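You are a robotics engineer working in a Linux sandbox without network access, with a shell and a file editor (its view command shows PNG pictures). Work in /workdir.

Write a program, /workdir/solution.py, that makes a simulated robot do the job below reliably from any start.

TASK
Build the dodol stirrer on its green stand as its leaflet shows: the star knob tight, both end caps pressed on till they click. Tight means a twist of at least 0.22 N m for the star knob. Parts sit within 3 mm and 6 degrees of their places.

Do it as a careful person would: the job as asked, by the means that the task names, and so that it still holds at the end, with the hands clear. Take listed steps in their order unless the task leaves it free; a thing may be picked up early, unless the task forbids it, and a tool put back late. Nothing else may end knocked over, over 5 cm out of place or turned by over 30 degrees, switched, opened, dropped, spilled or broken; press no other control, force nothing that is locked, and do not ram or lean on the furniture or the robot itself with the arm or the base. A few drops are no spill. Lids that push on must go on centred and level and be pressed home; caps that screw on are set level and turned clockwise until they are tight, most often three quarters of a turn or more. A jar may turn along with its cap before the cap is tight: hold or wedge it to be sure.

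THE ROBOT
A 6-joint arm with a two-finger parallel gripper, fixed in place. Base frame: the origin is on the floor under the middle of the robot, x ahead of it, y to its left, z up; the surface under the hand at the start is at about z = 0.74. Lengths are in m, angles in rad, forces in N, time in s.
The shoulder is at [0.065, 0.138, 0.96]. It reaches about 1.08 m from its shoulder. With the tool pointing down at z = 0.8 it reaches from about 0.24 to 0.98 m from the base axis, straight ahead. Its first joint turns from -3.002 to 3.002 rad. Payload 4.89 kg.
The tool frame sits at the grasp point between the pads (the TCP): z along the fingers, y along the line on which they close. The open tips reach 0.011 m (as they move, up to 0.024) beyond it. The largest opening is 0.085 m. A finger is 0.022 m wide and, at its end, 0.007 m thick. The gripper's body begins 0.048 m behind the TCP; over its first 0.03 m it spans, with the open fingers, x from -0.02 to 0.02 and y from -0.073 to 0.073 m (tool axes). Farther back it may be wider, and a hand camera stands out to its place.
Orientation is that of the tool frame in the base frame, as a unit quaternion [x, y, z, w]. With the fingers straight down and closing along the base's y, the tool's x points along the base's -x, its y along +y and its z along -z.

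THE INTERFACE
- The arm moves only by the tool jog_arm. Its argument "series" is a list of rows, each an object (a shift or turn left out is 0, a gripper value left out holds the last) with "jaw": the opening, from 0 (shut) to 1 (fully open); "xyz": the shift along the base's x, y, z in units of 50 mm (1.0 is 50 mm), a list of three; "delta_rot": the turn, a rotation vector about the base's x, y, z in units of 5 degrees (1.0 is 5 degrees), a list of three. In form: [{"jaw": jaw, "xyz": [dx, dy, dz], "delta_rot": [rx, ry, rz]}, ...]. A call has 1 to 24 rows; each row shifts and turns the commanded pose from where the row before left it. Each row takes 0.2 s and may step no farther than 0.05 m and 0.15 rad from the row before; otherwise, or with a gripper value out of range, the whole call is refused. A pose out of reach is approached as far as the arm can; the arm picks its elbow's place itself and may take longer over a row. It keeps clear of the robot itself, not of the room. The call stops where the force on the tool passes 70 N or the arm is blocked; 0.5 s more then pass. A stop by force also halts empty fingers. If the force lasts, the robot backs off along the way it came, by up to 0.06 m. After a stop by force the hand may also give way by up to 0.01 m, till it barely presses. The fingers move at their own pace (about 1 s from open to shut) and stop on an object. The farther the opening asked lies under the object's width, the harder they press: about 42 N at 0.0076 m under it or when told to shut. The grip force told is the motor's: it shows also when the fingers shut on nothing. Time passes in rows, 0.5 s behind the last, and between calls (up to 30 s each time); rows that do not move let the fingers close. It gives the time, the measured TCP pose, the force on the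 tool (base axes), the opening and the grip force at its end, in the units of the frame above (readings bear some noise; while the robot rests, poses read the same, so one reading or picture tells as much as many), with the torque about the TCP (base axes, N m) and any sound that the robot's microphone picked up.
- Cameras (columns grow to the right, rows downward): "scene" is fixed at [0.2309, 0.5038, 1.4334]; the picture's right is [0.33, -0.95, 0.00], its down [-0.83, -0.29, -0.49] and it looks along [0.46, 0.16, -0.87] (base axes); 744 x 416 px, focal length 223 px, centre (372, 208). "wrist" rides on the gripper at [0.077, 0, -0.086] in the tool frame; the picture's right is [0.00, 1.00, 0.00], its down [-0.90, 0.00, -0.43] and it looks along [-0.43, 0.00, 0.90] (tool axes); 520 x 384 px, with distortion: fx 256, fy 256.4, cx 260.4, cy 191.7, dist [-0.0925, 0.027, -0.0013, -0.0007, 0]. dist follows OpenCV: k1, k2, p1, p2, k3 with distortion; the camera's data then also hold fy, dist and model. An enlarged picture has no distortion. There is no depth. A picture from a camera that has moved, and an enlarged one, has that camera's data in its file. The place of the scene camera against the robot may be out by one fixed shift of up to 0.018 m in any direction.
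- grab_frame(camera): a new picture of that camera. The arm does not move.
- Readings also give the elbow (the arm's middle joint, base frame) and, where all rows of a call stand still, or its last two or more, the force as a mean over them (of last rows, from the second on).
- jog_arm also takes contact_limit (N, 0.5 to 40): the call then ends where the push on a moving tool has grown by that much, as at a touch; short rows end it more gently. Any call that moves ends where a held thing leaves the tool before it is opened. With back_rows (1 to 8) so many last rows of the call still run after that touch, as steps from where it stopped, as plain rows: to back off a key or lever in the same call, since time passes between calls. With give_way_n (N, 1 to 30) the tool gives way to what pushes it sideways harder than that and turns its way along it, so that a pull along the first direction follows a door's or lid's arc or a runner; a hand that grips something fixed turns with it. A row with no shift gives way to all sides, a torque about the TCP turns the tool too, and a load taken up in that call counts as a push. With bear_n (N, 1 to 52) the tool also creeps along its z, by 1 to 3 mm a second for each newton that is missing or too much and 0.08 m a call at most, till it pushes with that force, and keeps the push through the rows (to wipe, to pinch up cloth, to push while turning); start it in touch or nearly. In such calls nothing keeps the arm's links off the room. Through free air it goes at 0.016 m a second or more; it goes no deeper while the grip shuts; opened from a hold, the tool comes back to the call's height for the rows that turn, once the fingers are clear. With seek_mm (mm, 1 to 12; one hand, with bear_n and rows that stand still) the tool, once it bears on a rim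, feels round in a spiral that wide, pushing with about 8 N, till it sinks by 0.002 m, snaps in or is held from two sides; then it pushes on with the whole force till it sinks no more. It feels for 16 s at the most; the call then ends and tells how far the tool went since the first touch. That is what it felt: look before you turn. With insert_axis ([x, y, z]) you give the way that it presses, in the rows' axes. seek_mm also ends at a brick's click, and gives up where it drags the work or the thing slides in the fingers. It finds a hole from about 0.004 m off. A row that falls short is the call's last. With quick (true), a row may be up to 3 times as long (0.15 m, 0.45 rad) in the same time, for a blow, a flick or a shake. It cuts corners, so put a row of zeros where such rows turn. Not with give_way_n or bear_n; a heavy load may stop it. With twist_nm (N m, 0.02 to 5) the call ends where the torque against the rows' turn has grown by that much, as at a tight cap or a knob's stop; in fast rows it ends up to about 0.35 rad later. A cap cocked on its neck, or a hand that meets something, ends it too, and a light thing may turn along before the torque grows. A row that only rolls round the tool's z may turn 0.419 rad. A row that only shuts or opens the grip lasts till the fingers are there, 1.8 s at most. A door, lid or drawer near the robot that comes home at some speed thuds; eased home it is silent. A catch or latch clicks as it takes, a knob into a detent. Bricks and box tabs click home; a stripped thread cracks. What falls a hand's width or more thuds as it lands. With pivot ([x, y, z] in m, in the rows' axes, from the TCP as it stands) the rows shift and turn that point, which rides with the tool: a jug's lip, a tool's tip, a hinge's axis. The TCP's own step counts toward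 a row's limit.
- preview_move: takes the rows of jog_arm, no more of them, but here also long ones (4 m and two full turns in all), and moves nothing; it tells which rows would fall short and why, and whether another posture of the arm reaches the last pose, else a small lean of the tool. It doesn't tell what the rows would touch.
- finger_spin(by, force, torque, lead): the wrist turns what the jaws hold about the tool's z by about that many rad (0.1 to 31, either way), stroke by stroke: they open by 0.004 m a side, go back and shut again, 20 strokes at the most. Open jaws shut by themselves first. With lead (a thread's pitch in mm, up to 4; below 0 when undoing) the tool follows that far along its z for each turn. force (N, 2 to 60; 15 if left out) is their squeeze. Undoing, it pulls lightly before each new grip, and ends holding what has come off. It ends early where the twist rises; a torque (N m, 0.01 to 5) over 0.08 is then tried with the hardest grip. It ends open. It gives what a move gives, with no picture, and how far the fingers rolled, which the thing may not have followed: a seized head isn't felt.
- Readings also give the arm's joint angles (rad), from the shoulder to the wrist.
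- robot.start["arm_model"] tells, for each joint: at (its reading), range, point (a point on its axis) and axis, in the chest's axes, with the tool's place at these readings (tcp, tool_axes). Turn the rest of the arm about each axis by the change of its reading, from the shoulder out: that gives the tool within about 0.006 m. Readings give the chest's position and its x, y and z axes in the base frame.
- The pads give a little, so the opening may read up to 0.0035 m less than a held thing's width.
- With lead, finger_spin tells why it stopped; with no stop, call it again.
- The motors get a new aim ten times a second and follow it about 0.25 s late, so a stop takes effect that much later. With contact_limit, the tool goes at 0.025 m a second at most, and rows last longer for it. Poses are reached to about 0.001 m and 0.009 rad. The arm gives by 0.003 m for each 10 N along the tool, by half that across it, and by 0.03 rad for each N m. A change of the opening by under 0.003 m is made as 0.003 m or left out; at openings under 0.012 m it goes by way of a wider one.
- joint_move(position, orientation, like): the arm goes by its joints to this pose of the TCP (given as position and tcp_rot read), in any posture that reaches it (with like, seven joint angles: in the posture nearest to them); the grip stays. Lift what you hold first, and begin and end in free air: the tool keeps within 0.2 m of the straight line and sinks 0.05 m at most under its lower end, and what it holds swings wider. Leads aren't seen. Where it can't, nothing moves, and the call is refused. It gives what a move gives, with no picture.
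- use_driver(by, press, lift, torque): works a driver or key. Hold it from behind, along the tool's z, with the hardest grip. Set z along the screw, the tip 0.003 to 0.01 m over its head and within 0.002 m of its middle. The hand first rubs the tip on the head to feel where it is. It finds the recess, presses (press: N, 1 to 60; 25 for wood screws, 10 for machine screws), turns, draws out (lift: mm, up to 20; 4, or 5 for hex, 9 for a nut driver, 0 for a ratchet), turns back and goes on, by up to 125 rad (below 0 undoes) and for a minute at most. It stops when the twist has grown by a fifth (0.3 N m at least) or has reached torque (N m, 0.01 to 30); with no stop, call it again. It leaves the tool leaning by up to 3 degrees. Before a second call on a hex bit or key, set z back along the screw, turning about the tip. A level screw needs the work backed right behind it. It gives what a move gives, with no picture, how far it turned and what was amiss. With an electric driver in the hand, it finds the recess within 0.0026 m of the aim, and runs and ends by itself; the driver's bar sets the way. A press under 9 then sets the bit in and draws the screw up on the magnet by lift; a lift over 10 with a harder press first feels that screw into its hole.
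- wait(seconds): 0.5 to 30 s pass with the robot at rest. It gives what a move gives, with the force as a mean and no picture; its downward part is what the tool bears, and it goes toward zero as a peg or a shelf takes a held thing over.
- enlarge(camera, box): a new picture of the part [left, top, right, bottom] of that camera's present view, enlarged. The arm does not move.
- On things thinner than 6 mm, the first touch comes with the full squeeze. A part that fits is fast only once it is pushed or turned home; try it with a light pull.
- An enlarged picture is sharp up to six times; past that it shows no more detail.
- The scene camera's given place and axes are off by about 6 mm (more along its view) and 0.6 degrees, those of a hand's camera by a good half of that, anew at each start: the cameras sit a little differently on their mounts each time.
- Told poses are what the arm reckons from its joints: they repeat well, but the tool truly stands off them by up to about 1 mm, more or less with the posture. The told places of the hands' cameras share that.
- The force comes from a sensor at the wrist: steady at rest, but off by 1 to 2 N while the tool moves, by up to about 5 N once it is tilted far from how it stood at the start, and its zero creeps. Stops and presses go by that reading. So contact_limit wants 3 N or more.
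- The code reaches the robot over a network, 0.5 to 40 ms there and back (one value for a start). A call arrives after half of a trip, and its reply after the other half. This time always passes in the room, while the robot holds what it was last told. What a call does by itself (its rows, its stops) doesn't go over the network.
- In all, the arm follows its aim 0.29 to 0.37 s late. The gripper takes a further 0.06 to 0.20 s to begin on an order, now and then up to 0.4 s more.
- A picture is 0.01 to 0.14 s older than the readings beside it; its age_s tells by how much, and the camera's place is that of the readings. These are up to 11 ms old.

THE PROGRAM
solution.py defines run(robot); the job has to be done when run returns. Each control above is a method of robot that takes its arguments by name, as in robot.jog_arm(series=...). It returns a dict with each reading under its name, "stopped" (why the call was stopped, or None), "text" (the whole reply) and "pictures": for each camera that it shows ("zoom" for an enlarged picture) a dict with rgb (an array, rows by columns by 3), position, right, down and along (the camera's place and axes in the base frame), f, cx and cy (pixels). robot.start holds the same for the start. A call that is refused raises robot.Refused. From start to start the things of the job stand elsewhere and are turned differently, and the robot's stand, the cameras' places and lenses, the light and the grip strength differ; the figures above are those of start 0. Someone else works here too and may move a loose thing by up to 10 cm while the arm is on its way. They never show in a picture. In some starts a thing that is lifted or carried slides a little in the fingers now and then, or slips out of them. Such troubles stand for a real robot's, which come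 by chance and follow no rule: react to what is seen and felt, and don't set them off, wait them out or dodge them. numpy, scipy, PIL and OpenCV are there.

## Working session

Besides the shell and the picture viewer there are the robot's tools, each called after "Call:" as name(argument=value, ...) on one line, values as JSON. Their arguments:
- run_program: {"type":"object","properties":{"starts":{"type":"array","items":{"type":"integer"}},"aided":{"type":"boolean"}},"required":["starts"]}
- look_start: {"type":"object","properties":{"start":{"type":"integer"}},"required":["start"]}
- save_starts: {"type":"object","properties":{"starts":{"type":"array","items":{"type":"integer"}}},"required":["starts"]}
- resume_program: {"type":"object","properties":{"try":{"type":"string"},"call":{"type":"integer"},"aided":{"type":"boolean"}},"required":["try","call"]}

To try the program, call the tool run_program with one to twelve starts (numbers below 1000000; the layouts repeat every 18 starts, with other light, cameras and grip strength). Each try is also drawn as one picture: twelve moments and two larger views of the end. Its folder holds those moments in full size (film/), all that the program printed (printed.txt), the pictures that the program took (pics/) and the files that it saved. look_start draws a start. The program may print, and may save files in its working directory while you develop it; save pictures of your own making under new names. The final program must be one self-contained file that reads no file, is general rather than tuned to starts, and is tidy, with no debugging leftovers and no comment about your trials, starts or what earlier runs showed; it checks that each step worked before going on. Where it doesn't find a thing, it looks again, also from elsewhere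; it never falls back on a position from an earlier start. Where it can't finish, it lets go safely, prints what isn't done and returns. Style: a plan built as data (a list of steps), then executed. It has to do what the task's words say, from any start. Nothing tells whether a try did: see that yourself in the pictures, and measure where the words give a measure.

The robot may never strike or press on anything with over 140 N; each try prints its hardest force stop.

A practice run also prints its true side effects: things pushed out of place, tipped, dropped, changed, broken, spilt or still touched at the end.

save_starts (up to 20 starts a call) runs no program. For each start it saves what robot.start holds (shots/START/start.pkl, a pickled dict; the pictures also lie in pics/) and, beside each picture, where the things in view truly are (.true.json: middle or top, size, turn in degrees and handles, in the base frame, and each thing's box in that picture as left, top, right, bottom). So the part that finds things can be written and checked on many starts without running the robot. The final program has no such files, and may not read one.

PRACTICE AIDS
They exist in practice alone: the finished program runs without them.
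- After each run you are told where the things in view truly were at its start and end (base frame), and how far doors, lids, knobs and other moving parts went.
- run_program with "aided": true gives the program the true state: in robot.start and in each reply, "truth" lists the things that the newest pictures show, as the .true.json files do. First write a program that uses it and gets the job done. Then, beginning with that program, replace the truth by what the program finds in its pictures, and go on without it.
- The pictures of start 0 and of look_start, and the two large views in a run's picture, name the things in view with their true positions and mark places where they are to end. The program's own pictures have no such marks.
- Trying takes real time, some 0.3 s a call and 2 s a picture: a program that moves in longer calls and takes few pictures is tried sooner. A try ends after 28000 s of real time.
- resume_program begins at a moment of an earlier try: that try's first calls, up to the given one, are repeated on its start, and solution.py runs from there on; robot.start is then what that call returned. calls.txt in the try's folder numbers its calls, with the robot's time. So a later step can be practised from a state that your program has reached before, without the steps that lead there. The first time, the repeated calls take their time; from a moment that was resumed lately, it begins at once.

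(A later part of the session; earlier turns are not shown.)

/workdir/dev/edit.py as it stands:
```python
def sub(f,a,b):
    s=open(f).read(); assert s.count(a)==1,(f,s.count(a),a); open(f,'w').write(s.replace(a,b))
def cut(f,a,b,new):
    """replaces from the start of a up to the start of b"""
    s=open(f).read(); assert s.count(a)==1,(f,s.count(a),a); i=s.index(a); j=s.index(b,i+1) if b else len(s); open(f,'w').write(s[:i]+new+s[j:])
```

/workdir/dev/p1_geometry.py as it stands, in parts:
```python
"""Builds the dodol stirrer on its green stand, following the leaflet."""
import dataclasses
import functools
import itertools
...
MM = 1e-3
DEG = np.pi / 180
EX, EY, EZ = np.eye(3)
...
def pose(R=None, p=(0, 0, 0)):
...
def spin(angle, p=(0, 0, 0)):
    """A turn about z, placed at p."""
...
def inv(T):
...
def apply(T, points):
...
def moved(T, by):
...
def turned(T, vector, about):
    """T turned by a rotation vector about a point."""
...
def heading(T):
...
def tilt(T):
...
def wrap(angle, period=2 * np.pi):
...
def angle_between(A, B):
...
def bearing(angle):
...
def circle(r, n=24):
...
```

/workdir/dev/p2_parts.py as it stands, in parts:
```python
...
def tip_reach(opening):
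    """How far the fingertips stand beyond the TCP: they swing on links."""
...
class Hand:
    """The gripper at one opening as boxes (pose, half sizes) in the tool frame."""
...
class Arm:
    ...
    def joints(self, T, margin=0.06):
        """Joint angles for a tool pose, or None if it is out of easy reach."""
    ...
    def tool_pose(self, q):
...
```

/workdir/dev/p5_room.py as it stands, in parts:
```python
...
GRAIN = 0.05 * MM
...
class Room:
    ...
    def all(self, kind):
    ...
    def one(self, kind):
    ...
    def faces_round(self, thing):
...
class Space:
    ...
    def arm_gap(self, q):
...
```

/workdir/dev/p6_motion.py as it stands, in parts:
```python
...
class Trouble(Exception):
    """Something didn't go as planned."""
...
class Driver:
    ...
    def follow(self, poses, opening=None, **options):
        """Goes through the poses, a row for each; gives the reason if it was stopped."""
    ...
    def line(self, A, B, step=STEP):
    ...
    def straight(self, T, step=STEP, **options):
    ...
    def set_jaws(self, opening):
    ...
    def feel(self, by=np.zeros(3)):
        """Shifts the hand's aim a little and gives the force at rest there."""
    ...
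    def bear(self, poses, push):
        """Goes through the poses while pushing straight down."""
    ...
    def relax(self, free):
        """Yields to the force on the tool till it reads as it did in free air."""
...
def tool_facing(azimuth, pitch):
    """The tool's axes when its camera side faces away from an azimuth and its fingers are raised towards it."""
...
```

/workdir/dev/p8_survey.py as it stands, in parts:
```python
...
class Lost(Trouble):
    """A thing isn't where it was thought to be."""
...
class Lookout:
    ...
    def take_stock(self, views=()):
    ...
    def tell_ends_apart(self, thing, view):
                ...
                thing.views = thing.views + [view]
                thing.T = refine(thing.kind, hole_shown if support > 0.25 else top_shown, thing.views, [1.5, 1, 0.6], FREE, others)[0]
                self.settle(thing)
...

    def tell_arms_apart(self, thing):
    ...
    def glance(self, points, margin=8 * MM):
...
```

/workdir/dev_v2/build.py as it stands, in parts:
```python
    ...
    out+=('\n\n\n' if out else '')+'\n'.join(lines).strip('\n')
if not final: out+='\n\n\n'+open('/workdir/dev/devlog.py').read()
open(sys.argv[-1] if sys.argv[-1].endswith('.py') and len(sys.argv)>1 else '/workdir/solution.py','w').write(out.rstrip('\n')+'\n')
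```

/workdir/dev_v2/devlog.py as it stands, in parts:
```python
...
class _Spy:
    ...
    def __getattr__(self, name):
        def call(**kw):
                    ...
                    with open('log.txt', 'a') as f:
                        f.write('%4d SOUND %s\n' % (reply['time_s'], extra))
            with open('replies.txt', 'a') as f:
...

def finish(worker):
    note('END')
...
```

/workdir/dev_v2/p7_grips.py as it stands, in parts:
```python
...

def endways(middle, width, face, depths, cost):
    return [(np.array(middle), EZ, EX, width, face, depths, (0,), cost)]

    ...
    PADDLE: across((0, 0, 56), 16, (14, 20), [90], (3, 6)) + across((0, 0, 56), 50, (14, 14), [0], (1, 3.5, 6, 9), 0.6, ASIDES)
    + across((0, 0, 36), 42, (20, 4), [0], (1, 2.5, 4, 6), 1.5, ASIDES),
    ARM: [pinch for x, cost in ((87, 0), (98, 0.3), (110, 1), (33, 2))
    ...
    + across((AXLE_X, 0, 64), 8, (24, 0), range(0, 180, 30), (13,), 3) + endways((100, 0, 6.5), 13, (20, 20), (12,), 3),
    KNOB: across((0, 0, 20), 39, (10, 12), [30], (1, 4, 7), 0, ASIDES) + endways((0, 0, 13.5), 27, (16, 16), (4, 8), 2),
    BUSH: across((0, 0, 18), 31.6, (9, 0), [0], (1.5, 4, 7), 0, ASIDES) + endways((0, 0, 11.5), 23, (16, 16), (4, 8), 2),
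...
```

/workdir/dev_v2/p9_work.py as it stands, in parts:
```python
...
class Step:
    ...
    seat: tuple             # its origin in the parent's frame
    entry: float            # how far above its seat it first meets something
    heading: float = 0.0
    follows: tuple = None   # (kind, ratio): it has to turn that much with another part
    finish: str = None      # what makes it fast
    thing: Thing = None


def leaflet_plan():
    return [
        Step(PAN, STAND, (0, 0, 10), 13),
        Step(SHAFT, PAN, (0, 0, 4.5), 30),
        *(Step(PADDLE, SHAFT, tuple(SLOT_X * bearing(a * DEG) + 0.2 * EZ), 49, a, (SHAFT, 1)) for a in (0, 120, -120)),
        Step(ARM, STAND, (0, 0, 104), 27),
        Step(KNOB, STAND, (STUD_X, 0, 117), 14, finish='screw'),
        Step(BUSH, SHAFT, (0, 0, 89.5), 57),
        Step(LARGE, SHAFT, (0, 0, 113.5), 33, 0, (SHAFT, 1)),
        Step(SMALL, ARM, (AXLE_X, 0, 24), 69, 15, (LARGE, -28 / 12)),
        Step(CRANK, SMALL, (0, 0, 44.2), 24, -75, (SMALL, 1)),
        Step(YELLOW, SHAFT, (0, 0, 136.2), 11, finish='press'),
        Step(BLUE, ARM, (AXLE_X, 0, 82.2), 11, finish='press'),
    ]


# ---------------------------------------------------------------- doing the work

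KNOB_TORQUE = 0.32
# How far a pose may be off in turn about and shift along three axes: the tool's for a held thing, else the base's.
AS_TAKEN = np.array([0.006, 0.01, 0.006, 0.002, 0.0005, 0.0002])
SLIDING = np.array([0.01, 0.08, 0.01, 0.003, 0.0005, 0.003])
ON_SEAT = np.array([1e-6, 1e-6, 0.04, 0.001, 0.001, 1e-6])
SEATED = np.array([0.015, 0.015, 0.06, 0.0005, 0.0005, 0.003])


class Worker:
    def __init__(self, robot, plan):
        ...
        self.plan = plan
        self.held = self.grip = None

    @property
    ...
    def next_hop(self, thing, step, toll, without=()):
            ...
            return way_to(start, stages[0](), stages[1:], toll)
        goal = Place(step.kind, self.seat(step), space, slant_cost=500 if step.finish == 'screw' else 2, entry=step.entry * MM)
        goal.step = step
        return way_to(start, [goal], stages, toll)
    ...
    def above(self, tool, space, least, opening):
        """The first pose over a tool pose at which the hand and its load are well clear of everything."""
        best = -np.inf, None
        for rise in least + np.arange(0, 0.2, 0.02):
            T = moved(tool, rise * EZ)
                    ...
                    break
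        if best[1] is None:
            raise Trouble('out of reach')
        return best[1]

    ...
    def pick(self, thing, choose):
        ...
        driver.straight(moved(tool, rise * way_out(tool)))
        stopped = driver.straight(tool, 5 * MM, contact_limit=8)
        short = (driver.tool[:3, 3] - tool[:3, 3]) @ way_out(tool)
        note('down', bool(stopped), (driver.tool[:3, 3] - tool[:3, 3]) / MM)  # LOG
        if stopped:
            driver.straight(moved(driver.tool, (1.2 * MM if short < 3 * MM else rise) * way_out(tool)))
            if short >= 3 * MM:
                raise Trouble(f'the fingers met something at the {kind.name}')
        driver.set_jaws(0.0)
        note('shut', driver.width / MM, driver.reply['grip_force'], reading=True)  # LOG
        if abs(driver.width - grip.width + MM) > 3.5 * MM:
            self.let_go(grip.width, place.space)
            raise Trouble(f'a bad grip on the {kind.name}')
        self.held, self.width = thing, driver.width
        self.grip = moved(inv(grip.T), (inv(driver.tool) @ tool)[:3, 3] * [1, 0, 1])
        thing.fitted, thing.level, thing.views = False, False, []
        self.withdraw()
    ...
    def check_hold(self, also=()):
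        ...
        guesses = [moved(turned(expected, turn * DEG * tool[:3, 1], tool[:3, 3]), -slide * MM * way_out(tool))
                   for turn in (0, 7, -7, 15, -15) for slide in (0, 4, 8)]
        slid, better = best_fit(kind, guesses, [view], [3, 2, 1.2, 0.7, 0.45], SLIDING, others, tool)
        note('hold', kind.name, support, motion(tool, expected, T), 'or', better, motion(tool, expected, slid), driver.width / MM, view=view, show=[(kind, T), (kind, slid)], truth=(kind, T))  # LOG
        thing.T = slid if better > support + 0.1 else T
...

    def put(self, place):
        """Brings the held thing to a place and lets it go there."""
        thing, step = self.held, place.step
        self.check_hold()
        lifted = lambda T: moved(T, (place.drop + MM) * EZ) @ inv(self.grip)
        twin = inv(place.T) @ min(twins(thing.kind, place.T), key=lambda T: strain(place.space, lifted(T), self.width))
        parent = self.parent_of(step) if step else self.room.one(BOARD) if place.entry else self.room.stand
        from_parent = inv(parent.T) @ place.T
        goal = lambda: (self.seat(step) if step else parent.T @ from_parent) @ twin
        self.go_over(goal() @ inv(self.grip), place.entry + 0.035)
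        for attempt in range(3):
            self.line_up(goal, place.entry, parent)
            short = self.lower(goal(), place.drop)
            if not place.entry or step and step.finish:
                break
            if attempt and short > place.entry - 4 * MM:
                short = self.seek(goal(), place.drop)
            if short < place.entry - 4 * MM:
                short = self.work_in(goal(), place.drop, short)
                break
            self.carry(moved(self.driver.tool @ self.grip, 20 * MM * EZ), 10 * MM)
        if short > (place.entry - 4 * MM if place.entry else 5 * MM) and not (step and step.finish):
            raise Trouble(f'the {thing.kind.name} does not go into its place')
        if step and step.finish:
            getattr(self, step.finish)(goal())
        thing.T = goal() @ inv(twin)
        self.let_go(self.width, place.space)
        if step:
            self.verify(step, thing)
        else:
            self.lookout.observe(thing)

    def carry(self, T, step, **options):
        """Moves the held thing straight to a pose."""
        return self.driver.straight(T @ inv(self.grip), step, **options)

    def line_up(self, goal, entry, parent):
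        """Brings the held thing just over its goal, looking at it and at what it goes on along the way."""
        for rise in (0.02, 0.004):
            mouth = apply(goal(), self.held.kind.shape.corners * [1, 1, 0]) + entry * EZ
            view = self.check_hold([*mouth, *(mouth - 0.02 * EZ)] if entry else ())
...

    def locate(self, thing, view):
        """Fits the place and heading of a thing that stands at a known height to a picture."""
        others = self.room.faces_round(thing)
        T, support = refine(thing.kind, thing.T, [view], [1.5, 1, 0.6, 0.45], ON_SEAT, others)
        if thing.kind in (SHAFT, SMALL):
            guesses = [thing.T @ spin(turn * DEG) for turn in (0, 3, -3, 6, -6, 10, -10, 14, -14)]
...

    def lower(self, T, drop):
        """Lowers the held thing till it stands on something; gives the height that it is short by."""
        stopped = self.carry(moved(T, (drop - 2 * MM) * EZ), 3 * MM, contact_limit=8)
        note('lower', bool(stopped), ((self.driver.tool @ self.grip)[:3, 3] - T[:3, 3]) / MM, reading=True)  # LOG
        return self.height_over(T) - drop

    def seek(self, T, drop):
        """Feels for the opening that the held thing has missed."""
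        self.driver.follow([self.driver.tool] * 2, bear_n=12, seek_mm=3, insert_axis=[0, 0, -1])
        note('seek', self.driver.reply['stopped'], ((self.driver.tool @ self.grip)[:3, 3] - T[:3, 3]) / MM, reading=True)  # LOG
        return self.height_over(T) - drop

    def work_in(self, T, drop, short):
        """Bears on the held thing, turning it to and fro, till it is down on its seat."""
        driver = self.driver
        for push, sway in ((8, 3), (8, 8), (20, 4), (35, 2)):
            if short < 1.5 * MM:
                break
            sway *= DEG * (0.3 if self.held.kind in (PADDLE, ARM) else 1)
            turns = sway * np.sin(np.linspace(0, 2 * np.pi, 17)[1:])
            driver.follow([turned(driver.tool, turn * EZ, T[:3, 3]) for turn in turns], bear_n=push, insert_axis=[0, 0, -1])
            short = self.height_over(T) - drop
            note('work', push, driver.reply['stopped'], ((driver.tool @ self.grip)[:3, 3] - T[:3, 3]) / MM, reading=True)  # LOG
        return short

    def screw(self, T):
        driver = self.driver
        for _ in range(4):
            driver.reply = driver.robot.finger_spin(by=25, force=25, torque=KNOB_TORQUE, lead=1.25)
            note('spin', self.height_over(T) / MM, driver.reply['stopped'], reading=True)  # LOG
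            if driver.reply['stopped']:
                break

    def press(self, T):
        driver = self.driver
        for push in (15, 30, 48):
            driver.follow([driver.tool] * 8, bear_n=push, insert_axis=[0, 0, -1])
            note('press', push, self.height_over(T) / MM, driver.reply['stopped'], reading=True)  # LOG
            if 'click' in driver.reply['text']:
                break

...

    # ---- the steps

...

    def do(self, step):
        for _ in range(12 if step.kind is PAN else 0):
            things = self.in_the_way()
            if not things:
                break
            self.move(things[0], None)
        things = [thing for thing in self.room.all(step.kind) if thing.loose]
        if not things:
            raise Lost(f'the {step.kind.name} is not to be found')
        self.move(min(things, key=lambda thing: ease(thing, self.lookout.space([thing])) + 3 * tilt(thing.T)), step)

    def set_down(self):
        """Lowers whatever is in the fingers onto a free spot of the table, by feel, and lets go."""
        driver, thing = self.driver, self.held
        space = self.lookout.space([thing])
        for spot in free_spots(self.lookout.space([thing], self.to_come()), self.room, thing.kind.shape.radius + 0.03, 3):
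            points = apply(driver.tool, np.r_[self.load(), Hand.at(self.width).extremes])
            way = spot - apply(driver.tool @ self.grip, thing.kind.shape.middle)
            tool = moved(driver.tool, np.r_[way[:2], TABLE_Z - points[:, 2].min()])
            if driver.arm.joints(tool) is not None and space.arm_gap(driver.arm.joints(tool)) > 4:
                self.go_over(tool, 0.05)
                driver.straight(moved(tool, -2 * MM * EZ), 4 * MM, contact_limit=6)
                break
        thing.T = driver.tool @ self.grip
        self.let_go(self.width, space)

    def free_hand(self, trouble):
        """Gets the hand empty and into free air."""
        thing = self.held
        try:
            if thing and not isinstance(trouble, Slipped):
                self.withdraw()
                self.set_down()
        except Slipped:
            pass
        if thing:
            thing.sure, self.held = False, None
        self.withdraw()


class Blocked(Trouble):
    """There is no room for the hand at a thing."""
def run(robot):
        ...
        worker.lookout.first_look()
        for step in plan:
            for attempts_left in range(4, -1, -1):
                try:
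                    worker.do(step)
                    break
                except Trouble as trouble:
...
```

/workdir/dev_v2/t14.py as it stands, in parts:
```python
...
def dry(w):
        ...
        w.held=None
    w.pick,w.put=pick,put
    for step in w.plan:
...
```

```bash
cd /workdir/dev; sed -i 's/if support > 0.25 else top_shown/if support > 0.32 else top_shown/' p8_survey.py; python - <<'E'
from edit import *
f='p9_work.py'
cut(f,"    entry: float ","# ---------------------------------------------------------------- doing the work",'''    entry: float            # how far above its seat it first meets something
    heading: float = 0.0
    follows: tuple = None   # (kind, ratio): it has to turn that much with another part
    rests: float = 0.0      # how far above its seat it comes to rest before it is made fast
    finish: str = None      # what makes it fast
    thing: Thing = None
    done: bool = False


def leaflet_plan():
    return [
        Step(PAN, STAND, (0, 0, 10), 13),
        Step(SHAFT, PAN, (0, 0, 5), 30),
        *(Step(PADDLE, SHAFT, tuple(SLOT_X * bearing(a * DEG) + 2 * EZ), 49, a, (SHAFT, 1)) for a in (0, 120, -120)),
        Step(ARM, STAND, (0, 0, 105), 27),
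        Step(KNOB, STAND, (STUD_X, 0, 118.6), 14.5, rests=8, finish='tighten'),
        Step(BUSH, ARM, (0, 0, 0.5), 57),
        Step(LARGE, SHAFT, (0, 0, 115), 33, 0, (SHAFT, 1)),
        Step(SMALL, ARM, (AXLE_X, 0, 25), 69, 15, (LARGE, -28 / 12)),
        Step(CRANK, SMALL, (0, 0, 44), 24, -75, (SMALL, 1)),
        Step(YELLOW, SHAFT, (0, 0, 137), 10, rests=1.3, finish='click'),
        Step(BLUE, ARM, (AXLE_X, 0, 83), 10, rests=1.3, finish='click'),
    ]


''')
sub(f,"KNOB_TORQUE = 0.32\n","KNOB_TORQUE, KNOB_PITCH = 0.32, 1.25\n")
sub(f,"SLIDING = np.array([0.01, 0.08, 0.01, 0.003, 0.0005, 0.003])","SLIDING = np.array([0.01, 0.08, 0.02, 0.003, 0.0005, 0.003])")
sub(f,"ON_SEAT = np.array([1e-6, 1e-6, 0.04, 0.001, 0.001, 1e-6])\n","ON_SEAT = np.array([1e-6, 1e-6, 0.04, 0.001, 0.001, 1e-6])\nBOLTED = np.array([1e-6, 1e-6, 0.001, 0.001, 0.001, 1e-6])\n")
sub(f,"        self.held = self.grip = None\n","        self.held = self.grip = self.width = None\n        self.free_force = np.zeros(3)\n")
sub(f,"        goal = Place(step.kind, self.seat(step), space, slant_cost=500 if step.finish == 'screw' else 2, entry=step.entry * MM)\n",
"        goal = Place(step.kind, self.seat(step), space, 0, step.rests * MM, 500 if step.kind is KNOB else 2, step.entry * MM)\n")
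sub(f,"        best = -np.inf, None\n        for rise in least","        best = -np.inf, moved(tool, least * EZ)\n        for rise in least")
sub(f,"""        if best[1] is None:
            raise Trouble('out of reach')
""","")
cut(f,"        stopped = driver.straight(tool, 5 * MM, contact_limit=8)","        self.held, self.width = thing",'''        stopped = driver.straight(tool, 5 * MM, contact_limit=8)
        short = (driver.tool[:3, 3] - tool[:3, 3]) @ way_out(tool)
        note('down', bool(stopped), (driver.tool[:3, 3] - tool[:3, 3]) / MM)  # LOG
        if stopped:
            driver.straight(moved(driver.tool, (1.2 * MM if short < 3 * MM else rise) * way_out(tool)))
            if short >= 3 * MM:
                raise Fumbled(thing, 'the fingers met something')
        driver.set_jaws(0.0)
        note('shut', driver.width / MM, driver.reply['grip_force'], reading=True)  # LOG
        if abs(driver.width - grip.width + MM) > 3.5 * MM:
            self.let_go(grip.width, place.space)
            raise Fumbled(thing, 'the grip was bad')
''')
sub(f,"""                   for turn in (0, 7, -7, 15, -15) for slide in (0, 4, 8)]
""","""                   for turn in (0, 7, -7, 15, -15) for slide in (0, 4, 8)]
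        guesses += [guess @ spin(turn * DEG) for guess in guesses[:3] for turn in (5, -5) if kind in (PAN, SHAFT, SMALL)]
""")
cut(f,"    def put(self, place):","    def carry(",'''    def put(self, place):
        """Brings the held thing to a place and lets it go there."""
        thing, step = self.held, place.step
        self.check_hold()
        lifted = lambda T: moved(T, (place.drop + MM) * EZ) @ inv(self.grip)
        twin = inv(place.T) @ min(twins(thing.kind, place.T), key=lambda T: strain(place.space, lifted(T), self.width))
        parent = self.parent_of(step) if step else self.room.one(BOARD) if place.entry else self.room.stand
        from_parent = inv(parent.T) @ place.T
        goal = lambda: (self.seat(step) if step else parent.T @ from_parent) @ twin
        self.go_over(goal() @ inv(self.grip), place.entry + 0.035)
        if place.entry:
            self.insert(goal, place, parent)
        else:
            self.line_up(goal, place, None)
            if self.lower(goal(), place.drop) > place.drop + 5 * MM:
                raise Trouble(f'something is in the way of the {thing.kind.name}')
        if step and thing.kind is KNOB:
            self.start_thread(goal())
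        if step and thing.kind in (LARGE, SMALL, CRANK):
            self.turn_home(step)
        self.driver.relax(self.free_force)
        thing.T = goal() @ inv(twin)
        self.let_go(self.width, place.space)
        if step:
            self.verify(step, thing)
        else:
            self.lookout.observe(thing)

    def insert(self, goal, place, parent):
        """Lowers the held thing into its opening. Where it misses or jams, it is lifted and lined up anew."""
        inside = place.entry - 4 * MM
        for attempt in range(4):
            if attempt:
                self.driver.relax(self.free_force)
                self.carry(moved(goal(), (place.entry + 0.02) * EZ), 6 * MM)
            self.line_up(goal, place, parent)
            height = self.lower(goal(), place.drop)
            if height > inside and attempt:
                height = self.seek(goal())
            if height < inside:
                height = self.work_in(goal(), place.drop, height)
            if height < (place.drop + 2 * MM if attempt < 2 else inside):
                return
        raise Trouble(f'the {self.held.kind.name} does not go into its place')

''')
cut(f,"    def line_up(","    def locate(",'''    def line_up(self, goal, place, parent):
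        """Brings the held thing just over its goal, looking at it and at what it goes on along the way."""
        for rise in (0.02, 0.004):
            mouth = apply(goal(), self.held.kind.shape.corners * [1, 1, 0]) + place.entry * EZ
            view = self.check_hold([*mouth, *(mouth - 0.02 * EZ)] if parent else ())
            if parent:
                self.locate(parent, view)
            over = moved(goal(), (max(place.entry, place.drop) + rise) * EZ)
            if rise > 0.01:
                self.carry(over, 10 * MM)
                self.free_force = self.driver.feel()
            else:
                self.carry(over, 10 * MM, contact_limit=10)

''')
sub(f,"[1.5, 1, 0.6, 0.45], ON_SEAT, others)\n        if thing.kind in (SHAFT, SMALL):","[1.5, 1, 0.6, 0.45], BOLTED if thing.kind in (STAND, ARM) else ON_SEAT, others)\n        if thing.kind in (SHAFT, SMALL):")
cut(f,"    def lower(","    # ---- the steps",'''    def lower(self, T, drop):
        """Lowers the held thing till it stands on something; gives its height over a pose."""
        stopped = self.carry(moved(T, (drop - 1.5 * MM) * EZ), 3 * MM, contact_limit=7)
        note('lower', bool(stopped), ((self.driver.tool @ self.grip)[:3, 3] - T[:3, 3]) / MM, reading=True)  # LOG
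        return self.height_over(T)

    def seek(self, T):
        """Feels for the opening that the held thing has missed."""
        self.driver.follow([self.driver.tool] * 2, bear_n=12, seek_mm=3, insert_axis=[0, 0, -1])
        note('seek', self.driver.reply['stopped'], ((self.driver.tool @ self.grip)[:3, 3] - T[:3, 3]) / MM, reading=True)  # LOG
        return self.height_over(T)

    def work_in(self, T, drop, height):
        """Bears on the held thing, twisting and rocking it a little, till it is down."""
        driver, kind = self.driver, self.held.kind
        phases = np.linspace(0, 2 * np.pi, 21)[1:]
        for push, twist, rock in ((6, 3, 0), (8, 8, 0.6), (8, 4, 1.2), (18, 8, 0.6)):
            if height < drop + 1.8 * MM:
                break
            twist = min(twist, 1.5) if kind in (PADDLE, ARM) else twist
            pivot = apply(driver.tool @ self.grip, (STUD_X * MM if kind is ARM else 0, 0, 0))
            sways = np.c_[rock * np.sin(2 * phases), rock * np.sin(3 * phases), twist * np.sin(phases)] * DEG
            driver.bear([turned(driver.tool, sway, pivot) for sway in sways], push)
            height = self.height_over(T)
            note('work', push, driver.reply['stopped'], ((driver.tool @ self.grip)[:3, 3] - T[:3, 3]) / MM, reading=True)  # LOG
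            driver.relax(self.free_force)
        return height

    def turn_about(self, point, angle):
        """Tool poses for a turn about an upright axis."""
        count = int(abs(angle) / self.driver.TURN) + 1
        return [turned(self.driver.tool, angle * k / count * EZ, point) for k in range(1, count + 1)]

    def turn_home(self, step):
        """Turns a seated wheel, and with it the drive, to stand as in the leaflet."""
        seat = self.seat(step)
        error = wrap(heading(seat) - heading(self.room.frame) - step.heading * DEG)
        note('home', error / DEG)  # LOG
        if abs(error) > DEG:
            self.driver.relax(self.free_force)
            self.driver.follow(self.turn_about(seat[:3, 3], -error), twist_nm=0.4)
            for thing in self.room.all(SHAFT) + self.room.all(PADDLE) if step.kind is LARGE else ():
                thing.T = turned(thing.T, -error * EZ, seat[:3, 3])

    def start_thread(self, T):
        """Gives the held knob its first turn without letting go, and tries it with a light pull."""
        driver = self.driver
        low, high = driver.arm.limits[5] + [0.3, -0.3]
        for push in (6, 10, 14):
            driver.bear([driver.tool] * 3 + self.turn_about(T[:3, 3], driver.joints[5] - low), push)
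            note('back', self.height_over(T) / MM, driver.reply['stopped'], driver.joints[5], reading=True)  # LOG
            driver.bear(self.turn_about(T[:3, 3], driver.joints[5] - high), push)
            note('forth', self.height_over(T) / MM, driver.reply['stopped'], driver.joints[5], reading=True)  # LOG
            driver.relax(self.free_force)
            pull = (self.free_force - driver.feel(2.5 * MM * EZ))[2]
            note('pull', pull, self.height_over(T) / MM)  # LOG
            if pull > 3:
                return
        raise Trouble('the star knob does not take the thread')

    def verify(self, step, thing):
        """Looks whether a part that was let go sits in its place; only then does it count as fitted."""
        kind, others = thing.kind, self.room.faces_round(thing)
        expected = moved(thing.T, (0 if step.done else step.rests) * MM * EZ)
        view = self.lookout.glance(apply(expected, kind.shape.corners))
        turns = {KNOB: range(0, 60, 10), SHAFT: wrap(np.arange(0, 120, 6), 120)}.get(kind, (0, 4, -4, 8, -8, 13, -13) if kind.fold else (0,))
        guesses = [moved(expected @ spin(turn * DEG), rise * MM * EZ) for rise in (0, 4, 9) for turn in turns if abs(turn) < 14 or not rise]
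        T, support = best_fit(kind, guesses, [view], [2.5, 1.5, 0.9, 0.55], SEATED, others)
        high, turn = T[2, 3] - expected[2, 3], wrap(heading(T) - heading(expected))
        note('verify', kind.name, support, motion(expected, expected, T), view=view, show=[(kind, T)], truth=(kind, T))  # LOG
        if support < 0.3:
            thing.sure, thing.fitted, step.thing = False, False, None
            raise Lost(f'the {kind.name} is not to be seen in its place')
        askew = kind in (PAN, SHAFT) and abs(turn) > 3.5 * DEG
        if kind is KNOB and not step.done or step.done or not (high > 2.7 * MM or tilt(T) > 4 * DEG or askew):
            thing.T = expected @ spin(turn if kind.fold else 0)
            step.thing, thing.fitted = thing, True
            self.locate(thing, view)
        else:
            thing.T, thing.views = T, [view]
            self.lookout.tell_arms_apart(thing)
        return high

    # ---- making fast

    def upright_hand(self, point, opening, space):
        """The best pose with the fingers straight down and their tips at a point."""
        poses = [pose(tool_facing(azimuth, 0), point + tip_reach(opening) * EZ) for azimuth in np.arange(0, 360, 15) * DEG]
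        costs = [strain(space, T, opening) + 0.1 * angle_between(T, self.driver.tool) for T in poses]
        return poses[int(np.argmin(costs))]

    def tighten(self, step):
        """Screws the knob down till the twist is reached, and looks whether it is down."""
        driver, knob, width = self.driver, step.thing, 39 * MM
        space = self.lookout.space([knob])
        tool = self.upright_hand(apply(knob.T, 9 * MM * EZ), width, space)
        self.go_over(tool, 0.05, width + 2 * JAW_CLEARANCE)
        if driver.straight(tool, 8 * MM, contact_limit=10):
            raise Trouble('the fingers met something at the star knob')
        for _ in range(6):
            stopped = driver.call('finger_spin', by=25, force=25, torque=KNOB_TORQUE, lead=KNOB_PITCH)
            note('spin', (driver.tool[2, 3] - tool[2, 3]) / MM, stopped, reading=True)  # LOG
            if stopped:
                break
        self.let_go(width + JAW_CLEARANCE, space)
        knob.T, step.done = self.seat(step), True
        try:
            if self.verify(step, knob) > 2.7 * MM or 'torque' not in (stopped or ''):
                raise Trouble('the star knob is not tight')
        except Trouble:
            step.done = False
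            raise

    def click(self, step):
        """Presses a cap home with the shut fingertips, harder and harder till it is heard to snap."""
        driver, cap = self.driver, step.thing
        top = apply(cap.T, cap.kind.shape.corners)[:, 2].max()
        tool = self.upright_hand(np.r_[cap.T[:2, 3], top], 0.0, self.lookout.space([cap, self.parent_of(step)]))
        self.go_over(tool, 0.03, 0.0)
        driver.straight(moved(tool, 6 * MM * EZ), 15 * MM)
        free = driver.feel()
        driver.straight(moved(tool, -3 * MM * EZ), 3 * MM, contact_limit=5)
        for push in (18, 27, 36, 45, 52):
            if self.snapped():
                break
            driver.bear([driver.tool] * 6, push)
            note('press', push, (driver.tool[:3, 3] - tool[:3, 3]) / MM, driver.sounds[-1:], reading=True)  # LOG
        driver.relax(free)
        self.withdraw()
        if not self.snapped():
            self.verify(step, cap)
            raise Trouble(f'the {cap.kind.name} has not clicked')
        cap.T = self.seat(step)

    def snapped(self):
        """Whether the last thing heard of the cap in hand was that it went on."""
        return [sound for sound in self.driver.sounds if sound != 'thud'][-1:] in (['snap'], ['click'])

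''')
cut(f,"    def do(self, step):","class Blocked",'''    def do(self, step):
        """Fits a step's part and makes it fast."""
        if not step.thing:
            for _ in range(12 if step.kind is PAN else 0):
                things = self.in_the_way()
                if not things:
                    break
                self.move(things[0], None)
            things = [thing for thing in self.room.all(step.kind) if thing.loose]
            if not things:
                raise Lost(f'the {step.kind.name} is not to be found')
            self.driver.sounds.clear()
            self.move(min(things, key=lambda thing: ease(thing, self.lookout.space([thing])) + 3 * tilt(thing.T) + thing.mishaps), step)
        if step.finish:
            getattr(self, step.finish)(step)
        step.done = True

    def persist(self, step, attempts=6):
        """Does a step. After each trouble the hand is emptied and the table looked over."""
        for attempts_left in reversed(range(attempts)):
            try:
                if attempts_left < attempts - 1:
                    self.lookout.take_stock()
                return self.do(step)
            except Trouble as trouble:
                note('TROUBLE', step.kind.name, trouble)  # LOG
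                self.free_hand()
                if not attempts_left:
                    raise

    def set_down(self):
        """Lowers whatever is in the fingers onto a free spot of the table, by feel."""
        driver, thing = self.driver, self.held
        space = self.lookout.space([thing])
        self.withdraw()
        for spot in free_spots(self.lookout.space([thing], self.to_come()), self.room, thing.kind.shape.radius + 0.03, 3):
            points = apply(driver.tool, np.r_[self.load(), Hand.at(self.width).extremes])
            way = spot - apply(driver.tool @ self.grip, thing.kind.shape.middle)
            tool = moved(driver.tool, np.r_[way[:2], TABLE_Z - points[:, 2].min()])
            q = driver.arm.joints(tool)
            if q is not None and space.arm_gap(q) > 4:
                self.go_over(tool, 0.06)
                break
        driver.straight(moved(driver.tool, (TABLE_Z - driver.tool[2, 3]) * EZ), 4 * MM, contact_limit=6)

    def free_hand(self):
        """Gets the hand empty and into free air."""
        driver, thing = self.driver, self.held
        for _ in range(3):
            try:
                driver.feel()
                if self.held and driver.width > 2 * MM:
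                    self.set_down()
                break
            except Trouble:
                continue
        if thing:
            thing.T, thing.sure, self.held = driver.tool @ self.grip, False, None
        with contextlib.suppress(Trouble):
            if thing:
                driver.set_jaws(min(max(driver.width, self.width) + JAW_CLEARANCE, FULL_OPENING))
            self.withdraw()


class Fumbled(Trouble):
    """A thing could not be taken as it seemed to lie."""

    def __init__(self, thing, why):
        super().__init__(f'{why} at the {thing.kind.name}')
        thing.sure, thing.mishaps = False, thing.mishaps + 1


''')
cut(f,"        for step in plan:\n            for attempts_left","    finish(worker)",'''        for step in plan:
            worker.persist(step)
    except Trouble as trouble:
        print(f'Stopped: {trouble}. Not done:', ', '.join(step.kind.name for step in plan if not step.done))
''')
sub(f,"thing.fitted, thing.level, thing.views = False, False, []","thing.fitted, thing.level, thing.views, thing.mishaps = False, False, [], 0")
sub('p1_geometry.py',"import dataclasses\n","import contextlib\nimport dataclasses\n")
sub('devlog.py',"% (reply['time_s'], extra))","% (reply['time_s'], reply.get('heard')))")
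E
python - <<'E'
import sys; sys.path.insert(0,'/workdir/dev')
from rs import *
w=restore('012_start41','end'); print(w.driver.arm.limits[5]); q=w.driver.joints; T=w.driver.arm.tool_pose(q); print(q[5],w.driver.arm.joints(turned(T,0.2*EZ,T[:3,3]))[5])
E
grep -h "heard" /workdir/runs/012*/replies.txt | grep -o "heard: [^|]*" | sort | uniq -c
```

```text
[-3.05433  3.05433]
-0.188 -0.38792235734186964
      1 heard: pop
      7 heard: snap
      3 heard: thud 
```

```bash
cd /workdir/dev; python - <<'E'
from edit import *
f='p9_work.py'
sub(f,"(0, 0, 137), 10, rests","(0, 0, 137), 11, rests"); sub(f,"(AXLE_X, 0, 83), 10, rests","(AXLE_X, 0, 83), 11, rests")
sub(f,"        thing.T = goal() @ inv(twin)\n","        thing.T = moved(goal() @ inv(twin), (place.drop if step else 0) * EZ)\n")
cut(f,"    def verify(self, step, thing):","    # ---- making fast",'''    def verify(self, step, thing):
        """Looks whether a part that was let go sits in its place; only then does it count as fitted. Gives how high it sits."""
        kind, expected, others = thing.kind, thing.T, self.room.faces_round(thing)
        view = self.lookout.glance(apply(expected, kind.shape.corners))

        def fit(rises, turns):
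            guesses = [moved(expected @ spin(turn * DEG), rise * MM * EZ) for rise in rises for turn in (turns if kind.fold else (0,))]
            return best_fit(kind, guesses, [view], [2.5, 1.5, 0.9, 0.55], SEATED, others)

        T, support = fit((0, 4, 9), range(0, 60, 10) if kind is KNOB else (0, 4, -4, 8, -8, 13, -13))
        if support < 0.55:
            period = 360 / (kind.fold or 1)
            others_tried = fit((0,), wrap(np.arange(0, period, 5), period)), fit(np.arange(12, step.entry + 5, 4), (0, 8, -8))
            T, support = max((T, support + 0.05), *others_tried, key=lambda entry: entry[1])
        high, turn = T[2, 3] - expected[2, 3], wrap(heading(T) - heading(expected))
        note('verify', kind.name, support, motion(expected, expected, T), view=view, show=[(kind, T)], truth=(kind, T))  # LOG
        askew = kind in (PAN, SHAFT) and abs(turn) > 3.5 * DEG
        thing.sure = support > 0.38
        thing.fitted = thing.sure and (kind is KNOB or not (high > 2.7 * MM or tilt(T) > 4 * DEG or askew))
        step.thing = thing if thing.fitted else None
        if not thing.sure:
            raise Lost(f'the {kind.name} is not to be seen in its place')
        if thing.fitted:
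            thing.T = expected @ spin(turn if kind.fold else 0)
            self.locate(thing, view)
        else:
            thing.T, thing.views = T, [view]
            self.lookout.tell_arms_apart(thing)
        return high

''')
cut(f,"        knob.T, step.done = self.seat(step), True","    def click(",'''        knob.T = self.seat(step)
        if self.verify(step, knob) > 2.7 * MM or 'torque' not in (stopped or ''):
            raise Trouble('the star knob is not tight')

''')
sub(f,"                self.free_hand()\n","                self.free_hand(step)\n")
cut(f,"    def free_hand(self):","class Fumbled",'''    def free_hand(self, step):
        """Gets the hand empty and into free air. A part that was lost over its seat may have dropped onto it."""
        driver, thing = self.driver, self.held
        for _ in range(3):
            with contextlib.suppress(Trouble):
                driver.feel()
                if thing and driver.width > 2 * MM:
                    self.set_down()
                break
        with contextlib.suppress(Trouble):
            if thing:
                thing.T, thing.sure, self.held = driver.tool @ self.grip, False, None
                driver.set_jaws(min(max(driver.width, self.width) + JAW_CLEARANCE, FULL_OPENING))
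            self.withdraw()
            if thing and thing.kind is step.kind and np.linalg.norm((thing.T - self.seat(step))[:2, 3]) < 15 * MM:
                thing.T = moved(self.seat(step), step.rests * MM * EZ)
                self.verify(step, thing)


''')
E
python build.py; python -c "import ast;ast.parse(open('/workdir/solution.py').read())"; cat t11.py; ls ../tmp/room*; (python t14.py 18 19 30 32 > ../tmp/a.txt & python t14.py 34 35 > ../tmp/b.txt; wait); cat ../tmp/a.txt ../tmp/b.txt
```

```text
from data import *
KINDS={k.name:k for k in (STAND,BOARD,LEAFLET,*NAMES.values())}
def room_of(n):
    st,cams,views,truth=load(n); D=pickle.load(open(f'/workdir/tmp/room{n}.pkl','rb'))
    for k in cams: cams[k].mount=D['mounts'][k]; cams[k].table=D['table'][k]
    things=[Thing(KINDS[a],T) for a,T in D['things']]; room=Room(things[0],things); room.things=things; room.side=D['side']; room.back=0.354; room.unseen_height=0
    return st,cams,views,truth,room
if __name__=='__main__':
    ims=[]
    for n in (22,25):
        st,cams,views,truth,room=room_of(n)
        L=room.one(LEAFLET); print((inv(room.frame)@L.T)[:3,3],heading(inv(room.frame)@L.T)/DEG,[v.tag+v.cam for v in views])
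        ims+=[draw(v,[(LEAFLET.shape,L.T)]) for v in (views[4],views[5],views[7])]
    sheet(ims,3,'/workdir/tmp/s.png',(450,640))
../tmp/room18.pkl
../tmp/room19.pkl
../tmp/room20.pkl
../tmp/room21.pkl
../tmp/room22.pkl
../tmp/room23.pkl
../tmp/room24.pkl
../tmp/room25.pkl
../tmp/room26.pkl
../tmp/room28.pkl
../tmp/room30.pkl
../tmp/room32.pkl
../tmp/room34.pkl
../tmp/room35.pkl
../tmp/room36.pkl
../tmp/room37.pkl
../tmp/room38.pklTraceback (most recent call last):
  File "/workdir/dev/p6_motion.py", line 48, in call
    self.reply = getattr(self.robot, control)(**arguments)
                 ~~~~~~~^^^^^^^^^^^^^^^^^^^^^
AttributeError: 'R' object has no attribute 'jog_arm'

During handling of the above exception, another exception occurred:

Traceback (most recent call last):
  File "/workdir/dev/t14.py", line 31, in <module>
    t0=time.time(); print(n%18,dry(worker(n)),round(time.time()-t0),'s',flush=True)
                               ~~~^^^^^^^^^^^
  File "/workdir/dev/t14.py", line 25, in dry
    try: w.do(step)
         ~~~~^^^^^^
  File "/workdir/dev/p9_work.py", line 486, in do
    getattr(self, step.finish)(step)
    ~~~~~~~~~~~~~~~~~~~~~~~~~~^^^^^^
  File "/workdir/dev/p9_work.py", line 409, in tighten
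    self.go_over(tool, 0.05, width + 2 * JAW_CLEARANCE)
    ~~~~~~~~~~~~^^^^^^^^^^^^^^^^^^^^^^^^^^^^^^^^^^^^^^^
  File "/workdir/dev/p9_work.py", line 141, in go_over
    if not self.driver.travel(T, space, self.load(), opening):
           ~~~~~~~~~~~~~~~~~~^^^^^^^^^^^^^^^^^^^^^^^^^^^^^^^^
  File "/workdir/dev/p6_motion.py", line 159, in travel
    stopped = self.follow(poses, opening)
  File "/workdir/dev/p6_motion.py", line 64, in follow
    stopped = self.call('jog_arm', series=rows[k:k + 24], **options)
  File "/workdir/dev/p6_motion.py", line 49, in call
    except self.robot.Refused as refusal:
           ^^^^^^^^^^^^^^^^^^
AttributeError: 'R' object has no attribute 'Refused'
Traceback (most recent call last):
  File "/workdir/dev/p6_motion.py", line 48, in call
    self.reply = getattr(self.robot, control)(**arguments)
                 ~~~~~~~^^^^^^^^^^^^^^^^^^^^^
AttributeError: 'R' object has no attribute 'jog_arm'

During handling of the above exception, another exception occurred:

Traceback (most recent call last):
  File "/workdir/dev/t14.py", line 31, in <module>
    t0=time.time(); print(n%18,dry(worker(n)),round(time.time()-t0),'s',flush=True)
                               ~~~^^^^^^^^^^^
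  File "/workdir/dev/t14.py", line 25, in dry
    try: w.do(step)
         ~~~~^^^^^^
  File "/workdir/dev/p9_work.py", line 486, in do
    getattr(self, step.finish)(step)
    ~~~~~~~~~~~~~~~~~~~~~~~~~~^^^^^^
  File "/workdir/dev/p9_work.py", line 409, in tighten
    self.go_over(tool, 0.05, width + 2 * JAW_CLEARANCE)
    ~~~~~~~~~~~~^^^^^^^^^^^^^^^^^^^^^^^^^^^^^^^^^^^^^^^
  File "/workdir/dev/p9_work.py", line 141, in go_over
    if not self.driver.travel(T, space, self.load(), opening):
           ~~~~~~~~~~~~~~~~~~^^^^^^^^^^^^^^^^^^^^^^^^^^^^^^^^
  File "/workdir/dev/p6_motion.py", line 159, in travel
    stopped = self.follow(poses, opening)
  File "/workdir/dev/p6_motion.py", line 64, in follow
    stopped = self.call('jog_arm', series=rows[k:k + 24], **options)
  File "/workdir/dev/p6_motion.py", line 49, in call
    except self.robot.Refused as refusal:
           ^^^^^^^^^^^^^^^^^^
AttributeError: 'R' object has no attribute 'Refused'
```

```bash
cd /workdir/dev; sed -i 's/    w.pick,w.put=pick,put/    w.pick,w.put=pick,put; w.tighten=w.click=lambda s:None/' t14.py; (python t14.py 18 19 30 > ../tmp/a.txt 2>&1 & python t14.py 32 34 35 > ../tmp/b.txt 2>&1; wait); tail -n5 ../tmp/a.txt ../tmp/b.txt
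```

```text
==> ../tmp/a.txt <==
0 ~stb 0.6(39,7) | ~pae 4.0(50,59) | !!no way to take the paddle | [-0.283 -0.121 -0.   ] t0 True | pat 1.3(12,7) | pae 0.6(16,0) | ~pae 5.8(50,45) | pae 0.6(16,0) | !!no way to take the paddle | [-0.042  0.043  0.012] t83 True | gem 0.6(44,0) | stb 0.2(39,0) | ~brh 4.9(31,67) | brh 0.5(31,0) | lar 0.8(26,0) | smr 1.0(24,15) | crk 0.9(26,0) | yep 1.9(18,22) | blp 2.7(18,22) 22 s
1 ~pae 2.9(50,59) | pan 0.3(10,0) | pat 0.9(12,7) | pae 0.6(16,0) | ~pae 6.3(50,67) | pae 0.6(16,0) | !!no way to take the paddle | [0.248 0.171 0.008] t83 False | gem 0.6(44,0) | stb 0.2(39,0) | brh 0.5(31,0) | lar 0.8(26,0) | smr 0.6(24,0) | crk 3.3(20,0) | yep 1.4(18,15) | blp 1.9(18,22) 14 s
12 ~pae 6.6(42,89) | ~pae 4.0(50,59) | ~blp 1.9(18,15) | pan 0.3(10,0) | pat 0.6(12,0) | pae 0.6(16,0) | ~pae 5.2(50,59) | pae 0.6(16,0) | !!no way to take the paddle | [0.321 0.189 0.002] t83 True | gem 2.6(44,0) | stb 0.2(39,0) | brh 1.5(31,15) | lar 0.8(26,0) | smr 0.6(24,0) | crk 0.9(26,0) | ~yep 8.0(18,89) | yep 4.0(18,22) | blp 0.7(18,0) 13 s

==> ../tmp/b.txt <==
14 ~stb 0.2(39,0) | ~blp 1.4(18,15) | ~pae 6.9(42,89) | !!no way to take the paddle | [-0.235 -0.151 -0.   ] t0 True | pat 1.6(12,15) | ~pae 5.4(50,59) | pae 0.7(16,0) | ~pae 8.4(50,89) | ~pae 7.4(50,59) | pae 0.7(16,0) | !!no way to take the paddle | [ 0.008 -0.063  0.012] t83 True | gem 0.6(44,0) | stb 0.2(39,0) | brh 0.5(31,0) | lar 0.8(26,0) | smr 0.6(24,0) | crk 0.9(26,0) | yep 1.3(18,0) | blp 0.8(18,0) 27 s
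16 ~stb 0.2(39,0) | ~yep 1.4(18,15) | ~pae 6.9(42,89) | pan 0.4(10,7) | pat 1.0(12,0) | ~pae 5.3(50,59) | pae 0.7(16,0) | !!no way to take the paddle | [0.341 0.182 0.002] t83 True | !!no way to take the paddle | [0.132 0.108 0.009] t83 False | gem 0.7(44,0) | stb 0.2(39,0) | brh 0.6(31,0) | lar 0.9(26,0) | smr 1.3(24,22) | crk 2.7(26,0) | yep 0.9(18,0) | blp 1.9(18,22) 32 s
17 ~smr 0.5(14,0) | pan 0.3(10,0) | pat 2.5(12,29) | ~pae 5.3(50,59) | pae 0.7(16,0) | ~pae 10.2(50,119) | ~pae 7.4(50,59) | pae 0.8(16,0) | !!no way to take the paddle | [ 0.203 -0.063  0.012] t84 False | gem 0.7(44,0) | !!no way to take the star knob | [ 0.232  0.205 -0.   ] t0 True | brh 0.6(31,0) | lar 0.9(26,0) | smr 0.6(24,0) | crk 1.3(26,0) | yep 0.8(18,0) | ~blp 5.8(18,52) | blp 0.8(18,0) 26 s
```

```bash
cd /workdir/dev; cat > t15.py <<'E'
"""height maps of the surveyed rooms"""
from t14 import *
ims=[]
for n in map(int,sys.argv[1:]):
    w=worker(n); sp=w.lookout.space(); h=sp.heights*GRAIN/MM
    im=cv2.applyColorMap(np.uint8(np.clip(np.sqrt(h)*22,0,255)),cv2.COLORMAP_TURBO); im[h==0]=255
    P=lambda p:tuple(int(v) for v in apply(sp.grid/MM,p)[:2])
    b=w.driver.arm.base
    for r in (0.8,0.9): cv2.circle(im,P(b),int(r*1000),(0,0,0),1)
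    cv2.line(im,(int((w.room.side+0.75)*1000),0),(int((w.room.side+0.75)*1000),1100),(0,0,0),2); cv2.line(im,(0,951),(1450,951),(0,0,0),2)
    im=im[380:960,600:1350][::-1].copy(); cv2.putText(im,str(n%18)+' base %s'%(apply(inv(w.room.frame),b)[:2].round(2)),(8,30),0,1,(0,0,255),2); ims.append(im)
sheet(ims,3,'/workdir/tmp/s.png',(402,520))
E
python t15.py 18 19 30 32 34 35
```

```text
(no output)
```

View /workdir/tmp/s.png

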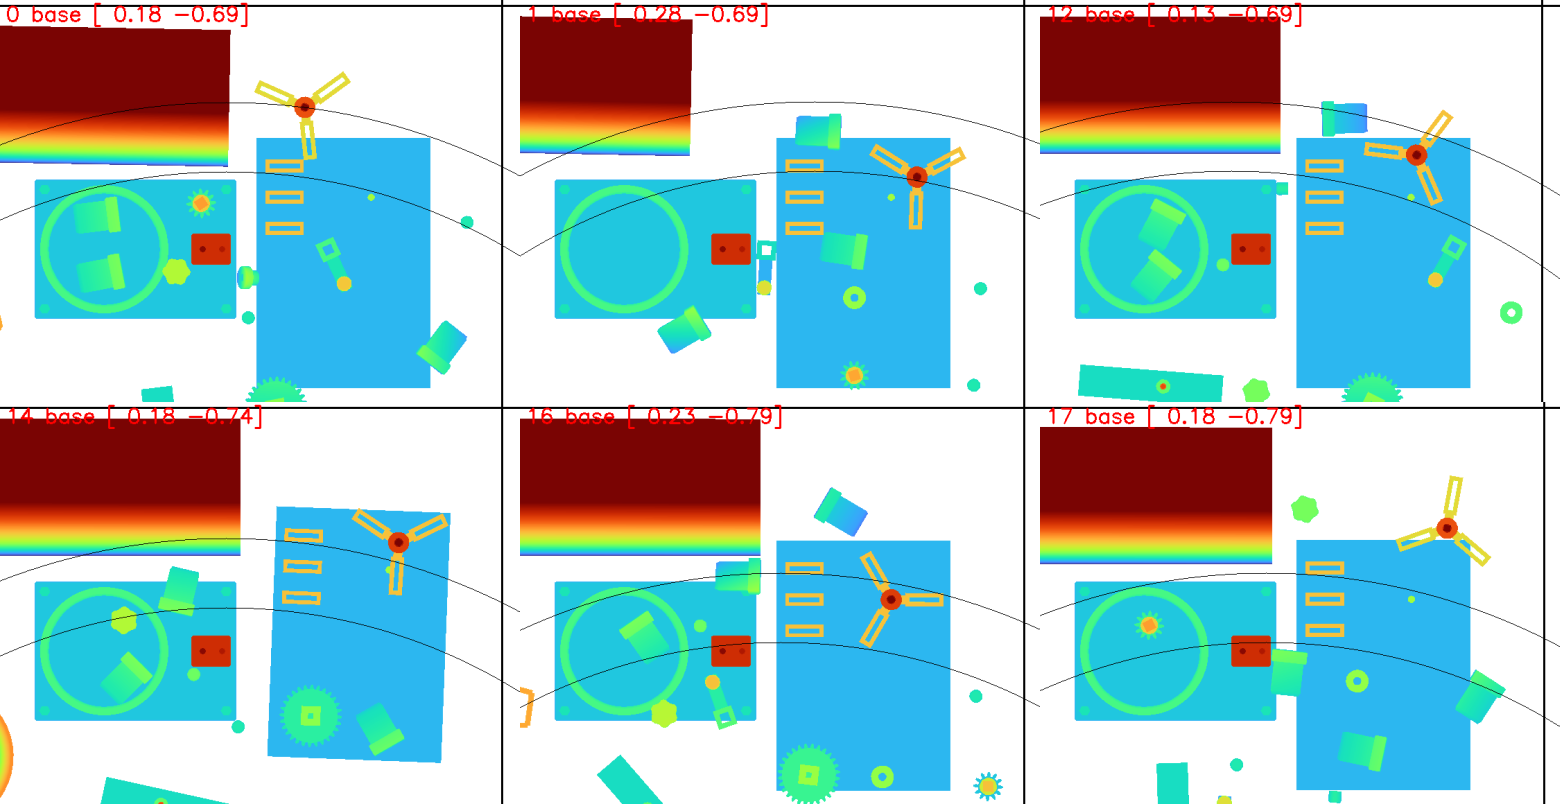

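```bash
cd /workdir/dev; python - <<'E'
from edit import *
f='p7_grips.py'
sub(f,'''def endways(middle, width, face, depths, cost):
    return [(np.array(middle), EZ, EX, width, face, depths, (0,), cost)]''','''def endways(middle, width, face, depths, cost, asides=(0,)):
    """A pinch whose closing line is the thing's axis."""
    return [(np.array(middle), EZ, EX, width, face, depths, asides, cost)]''')
sub(f,'''    + across((0, 0, 36), 42, (20, 4), [0], (1, 2.5, 4, 6), 1.5, ASIDES),''','''    + across((0, 0, 36), 42, (20, 4), [0], (1, 2.5, 4, 6), 1.5, ASIDES) + endways((0, 5.5, 56), 16, (16, 4), (1.7,), 2)
    + [pinch for x in (-21, 21) for pinch in endways((x, 5, 56), 16, (7, 5), (2, 3.5, 5), 2.5, (-7, -3.5, 3.5, 7))],''')
sub(f,"KNOB: across((0, 0, 20), 39, (10, 12), [30], (1, 4, 7), 0, ASIDES) + endways","KNOB: across((0, 0, 20), 39, (10, 12), [0, 30], (1, 4, 7), 0, ASIDES) + endways")
sub('p9_work.py',"        if abs(driver.width - grip.width + MM) > 3.5 * MM:","        if not -(7.5 if kind is KNOB else 4.5) * MM < driver.width - grip.width < 2.5 * MM:")
E
(python t14.py 18 19 30 > ../tmp/a.txt 2>&1 & python t14.py 32 34 35 > ../tmp/b.txt 2>&1; wait); cat ../tmp/a.txt ../tmp/b.txt | sed 's/| gem.*| stb 0.2(39,0) //' | cut -c1-330
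```

```text
0 ~stb 0.6(39,7) | ~pae 4.0(50,59) | ~pae 7.5(16,90) | pan 0.2(10,0) | pat 1.3(12,7) | pae 0.6(16,0) | ~pae 5.2(50,59) | pae 0.6(16,0) | ~pae 5.7(50,45) | pae 0.5(16,0) | ~brh 4.9(31,67) | brh 0.5(31,0) | lar 0.8(26,0) | smr 1.0(24,15) | crk 0.9(26,0) | yep 1.9(18,22) | blp 2.7(18,22) 8 s
1 pan 0.3(10,0) | pat 0.9(12,7) | ~pae 6.3(50,67) | pae 0.6(16,0) | ~pae 6.2(50,45) | pae 0.6(16,0) | !!no way to take the paddle | [0.248 0.171 0.008] t83 False | brh 0.5(31,0) | lar 0.8(26,0) | smr 0.6(24,0) | crk 3.3(20,0) | yep 1.4(18,15) | blp 1.9(18,22) 16 s
12 ~pae 6.6(42,89) | ~pae 4.0(50,59) | ~blp 1.9(18,15) | pan 0.3(10,0) | pat 0.6(12,0) | pae 0.6(16,0) | ~pae 5.2(50,59) | pae 0.6(16,0) | ~pae 10.5(16,90) | ~pae 7.2(50,59) | pae 0.5(16,0) | brh 1.5(31,15) | lar 0.8(26,0) | smr 0.6(24,0) | crk 0.9(26,0) | ~yep 8.0(18,89) | yep 4.0(18,22) | blp 0.7(18,0) 6 s
14 ~stb 0.2(39,0) | ~blp 1.4(18,15) | ~pae 6.9(42,89) | ~pae 7.6(16,90) | pan 0.2(10,0) | pat 1.6(12,15) | ~pae 5.4(50,59) | pae 0.7(16,0) | ~pae 5.3(50,59) | pae 0.7(16,0) | ~pae 8.4(50,89) | ~pae 7.3(50,59) | pae 0.6(16,0) | brh 0.5(31,0) | lar 0.8(26,0) | smr 0.6(24,0) | crk 0.9(26,0) | yep 1.3(18,0) | blp 0.8(18,0) 10 s
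16 ~stb 0.2(39,0) | ~yep 1.4(18,15) | ~pae 6.9(42,89) | pan 0.4(10,7) | pat 1.0(12,0) | ~pae 5.3(50,59) | pae 0.7(16,0) | !!no way to take the paddle | [0.341 0.182 0.002] t83 True | !!no way to take the paddle | [0.132 0.108 0.009] t83 False | brh 0.6(31,0) | lar 0.9(26,0) | smr 1.3(24,22) | crk 2.7(26,0) | yep 0.9(18,0) | blp 
17 ~smr 0.5(14,0) | pan 0.3(10,0) | pat 2.5(12,29) | ~pae 5.3(50,59) | pae 0.7(16,0) | ~pae 10.5(16,90) | ~pae 7.5(50,59) | pae 0.8(16,0) | ~pae 10.0(50,119) | ~pae 7.3(50,59) | pae 0.6(16,0) | brh 0.6(31,0) | lar 0.9(26,0) | smr 0.6(24,0) | crk 1.3(26,0) | yep 0.8(18,0) | ~blp 5.8(18,52) | blp 0.8(18,0) 7 s
```

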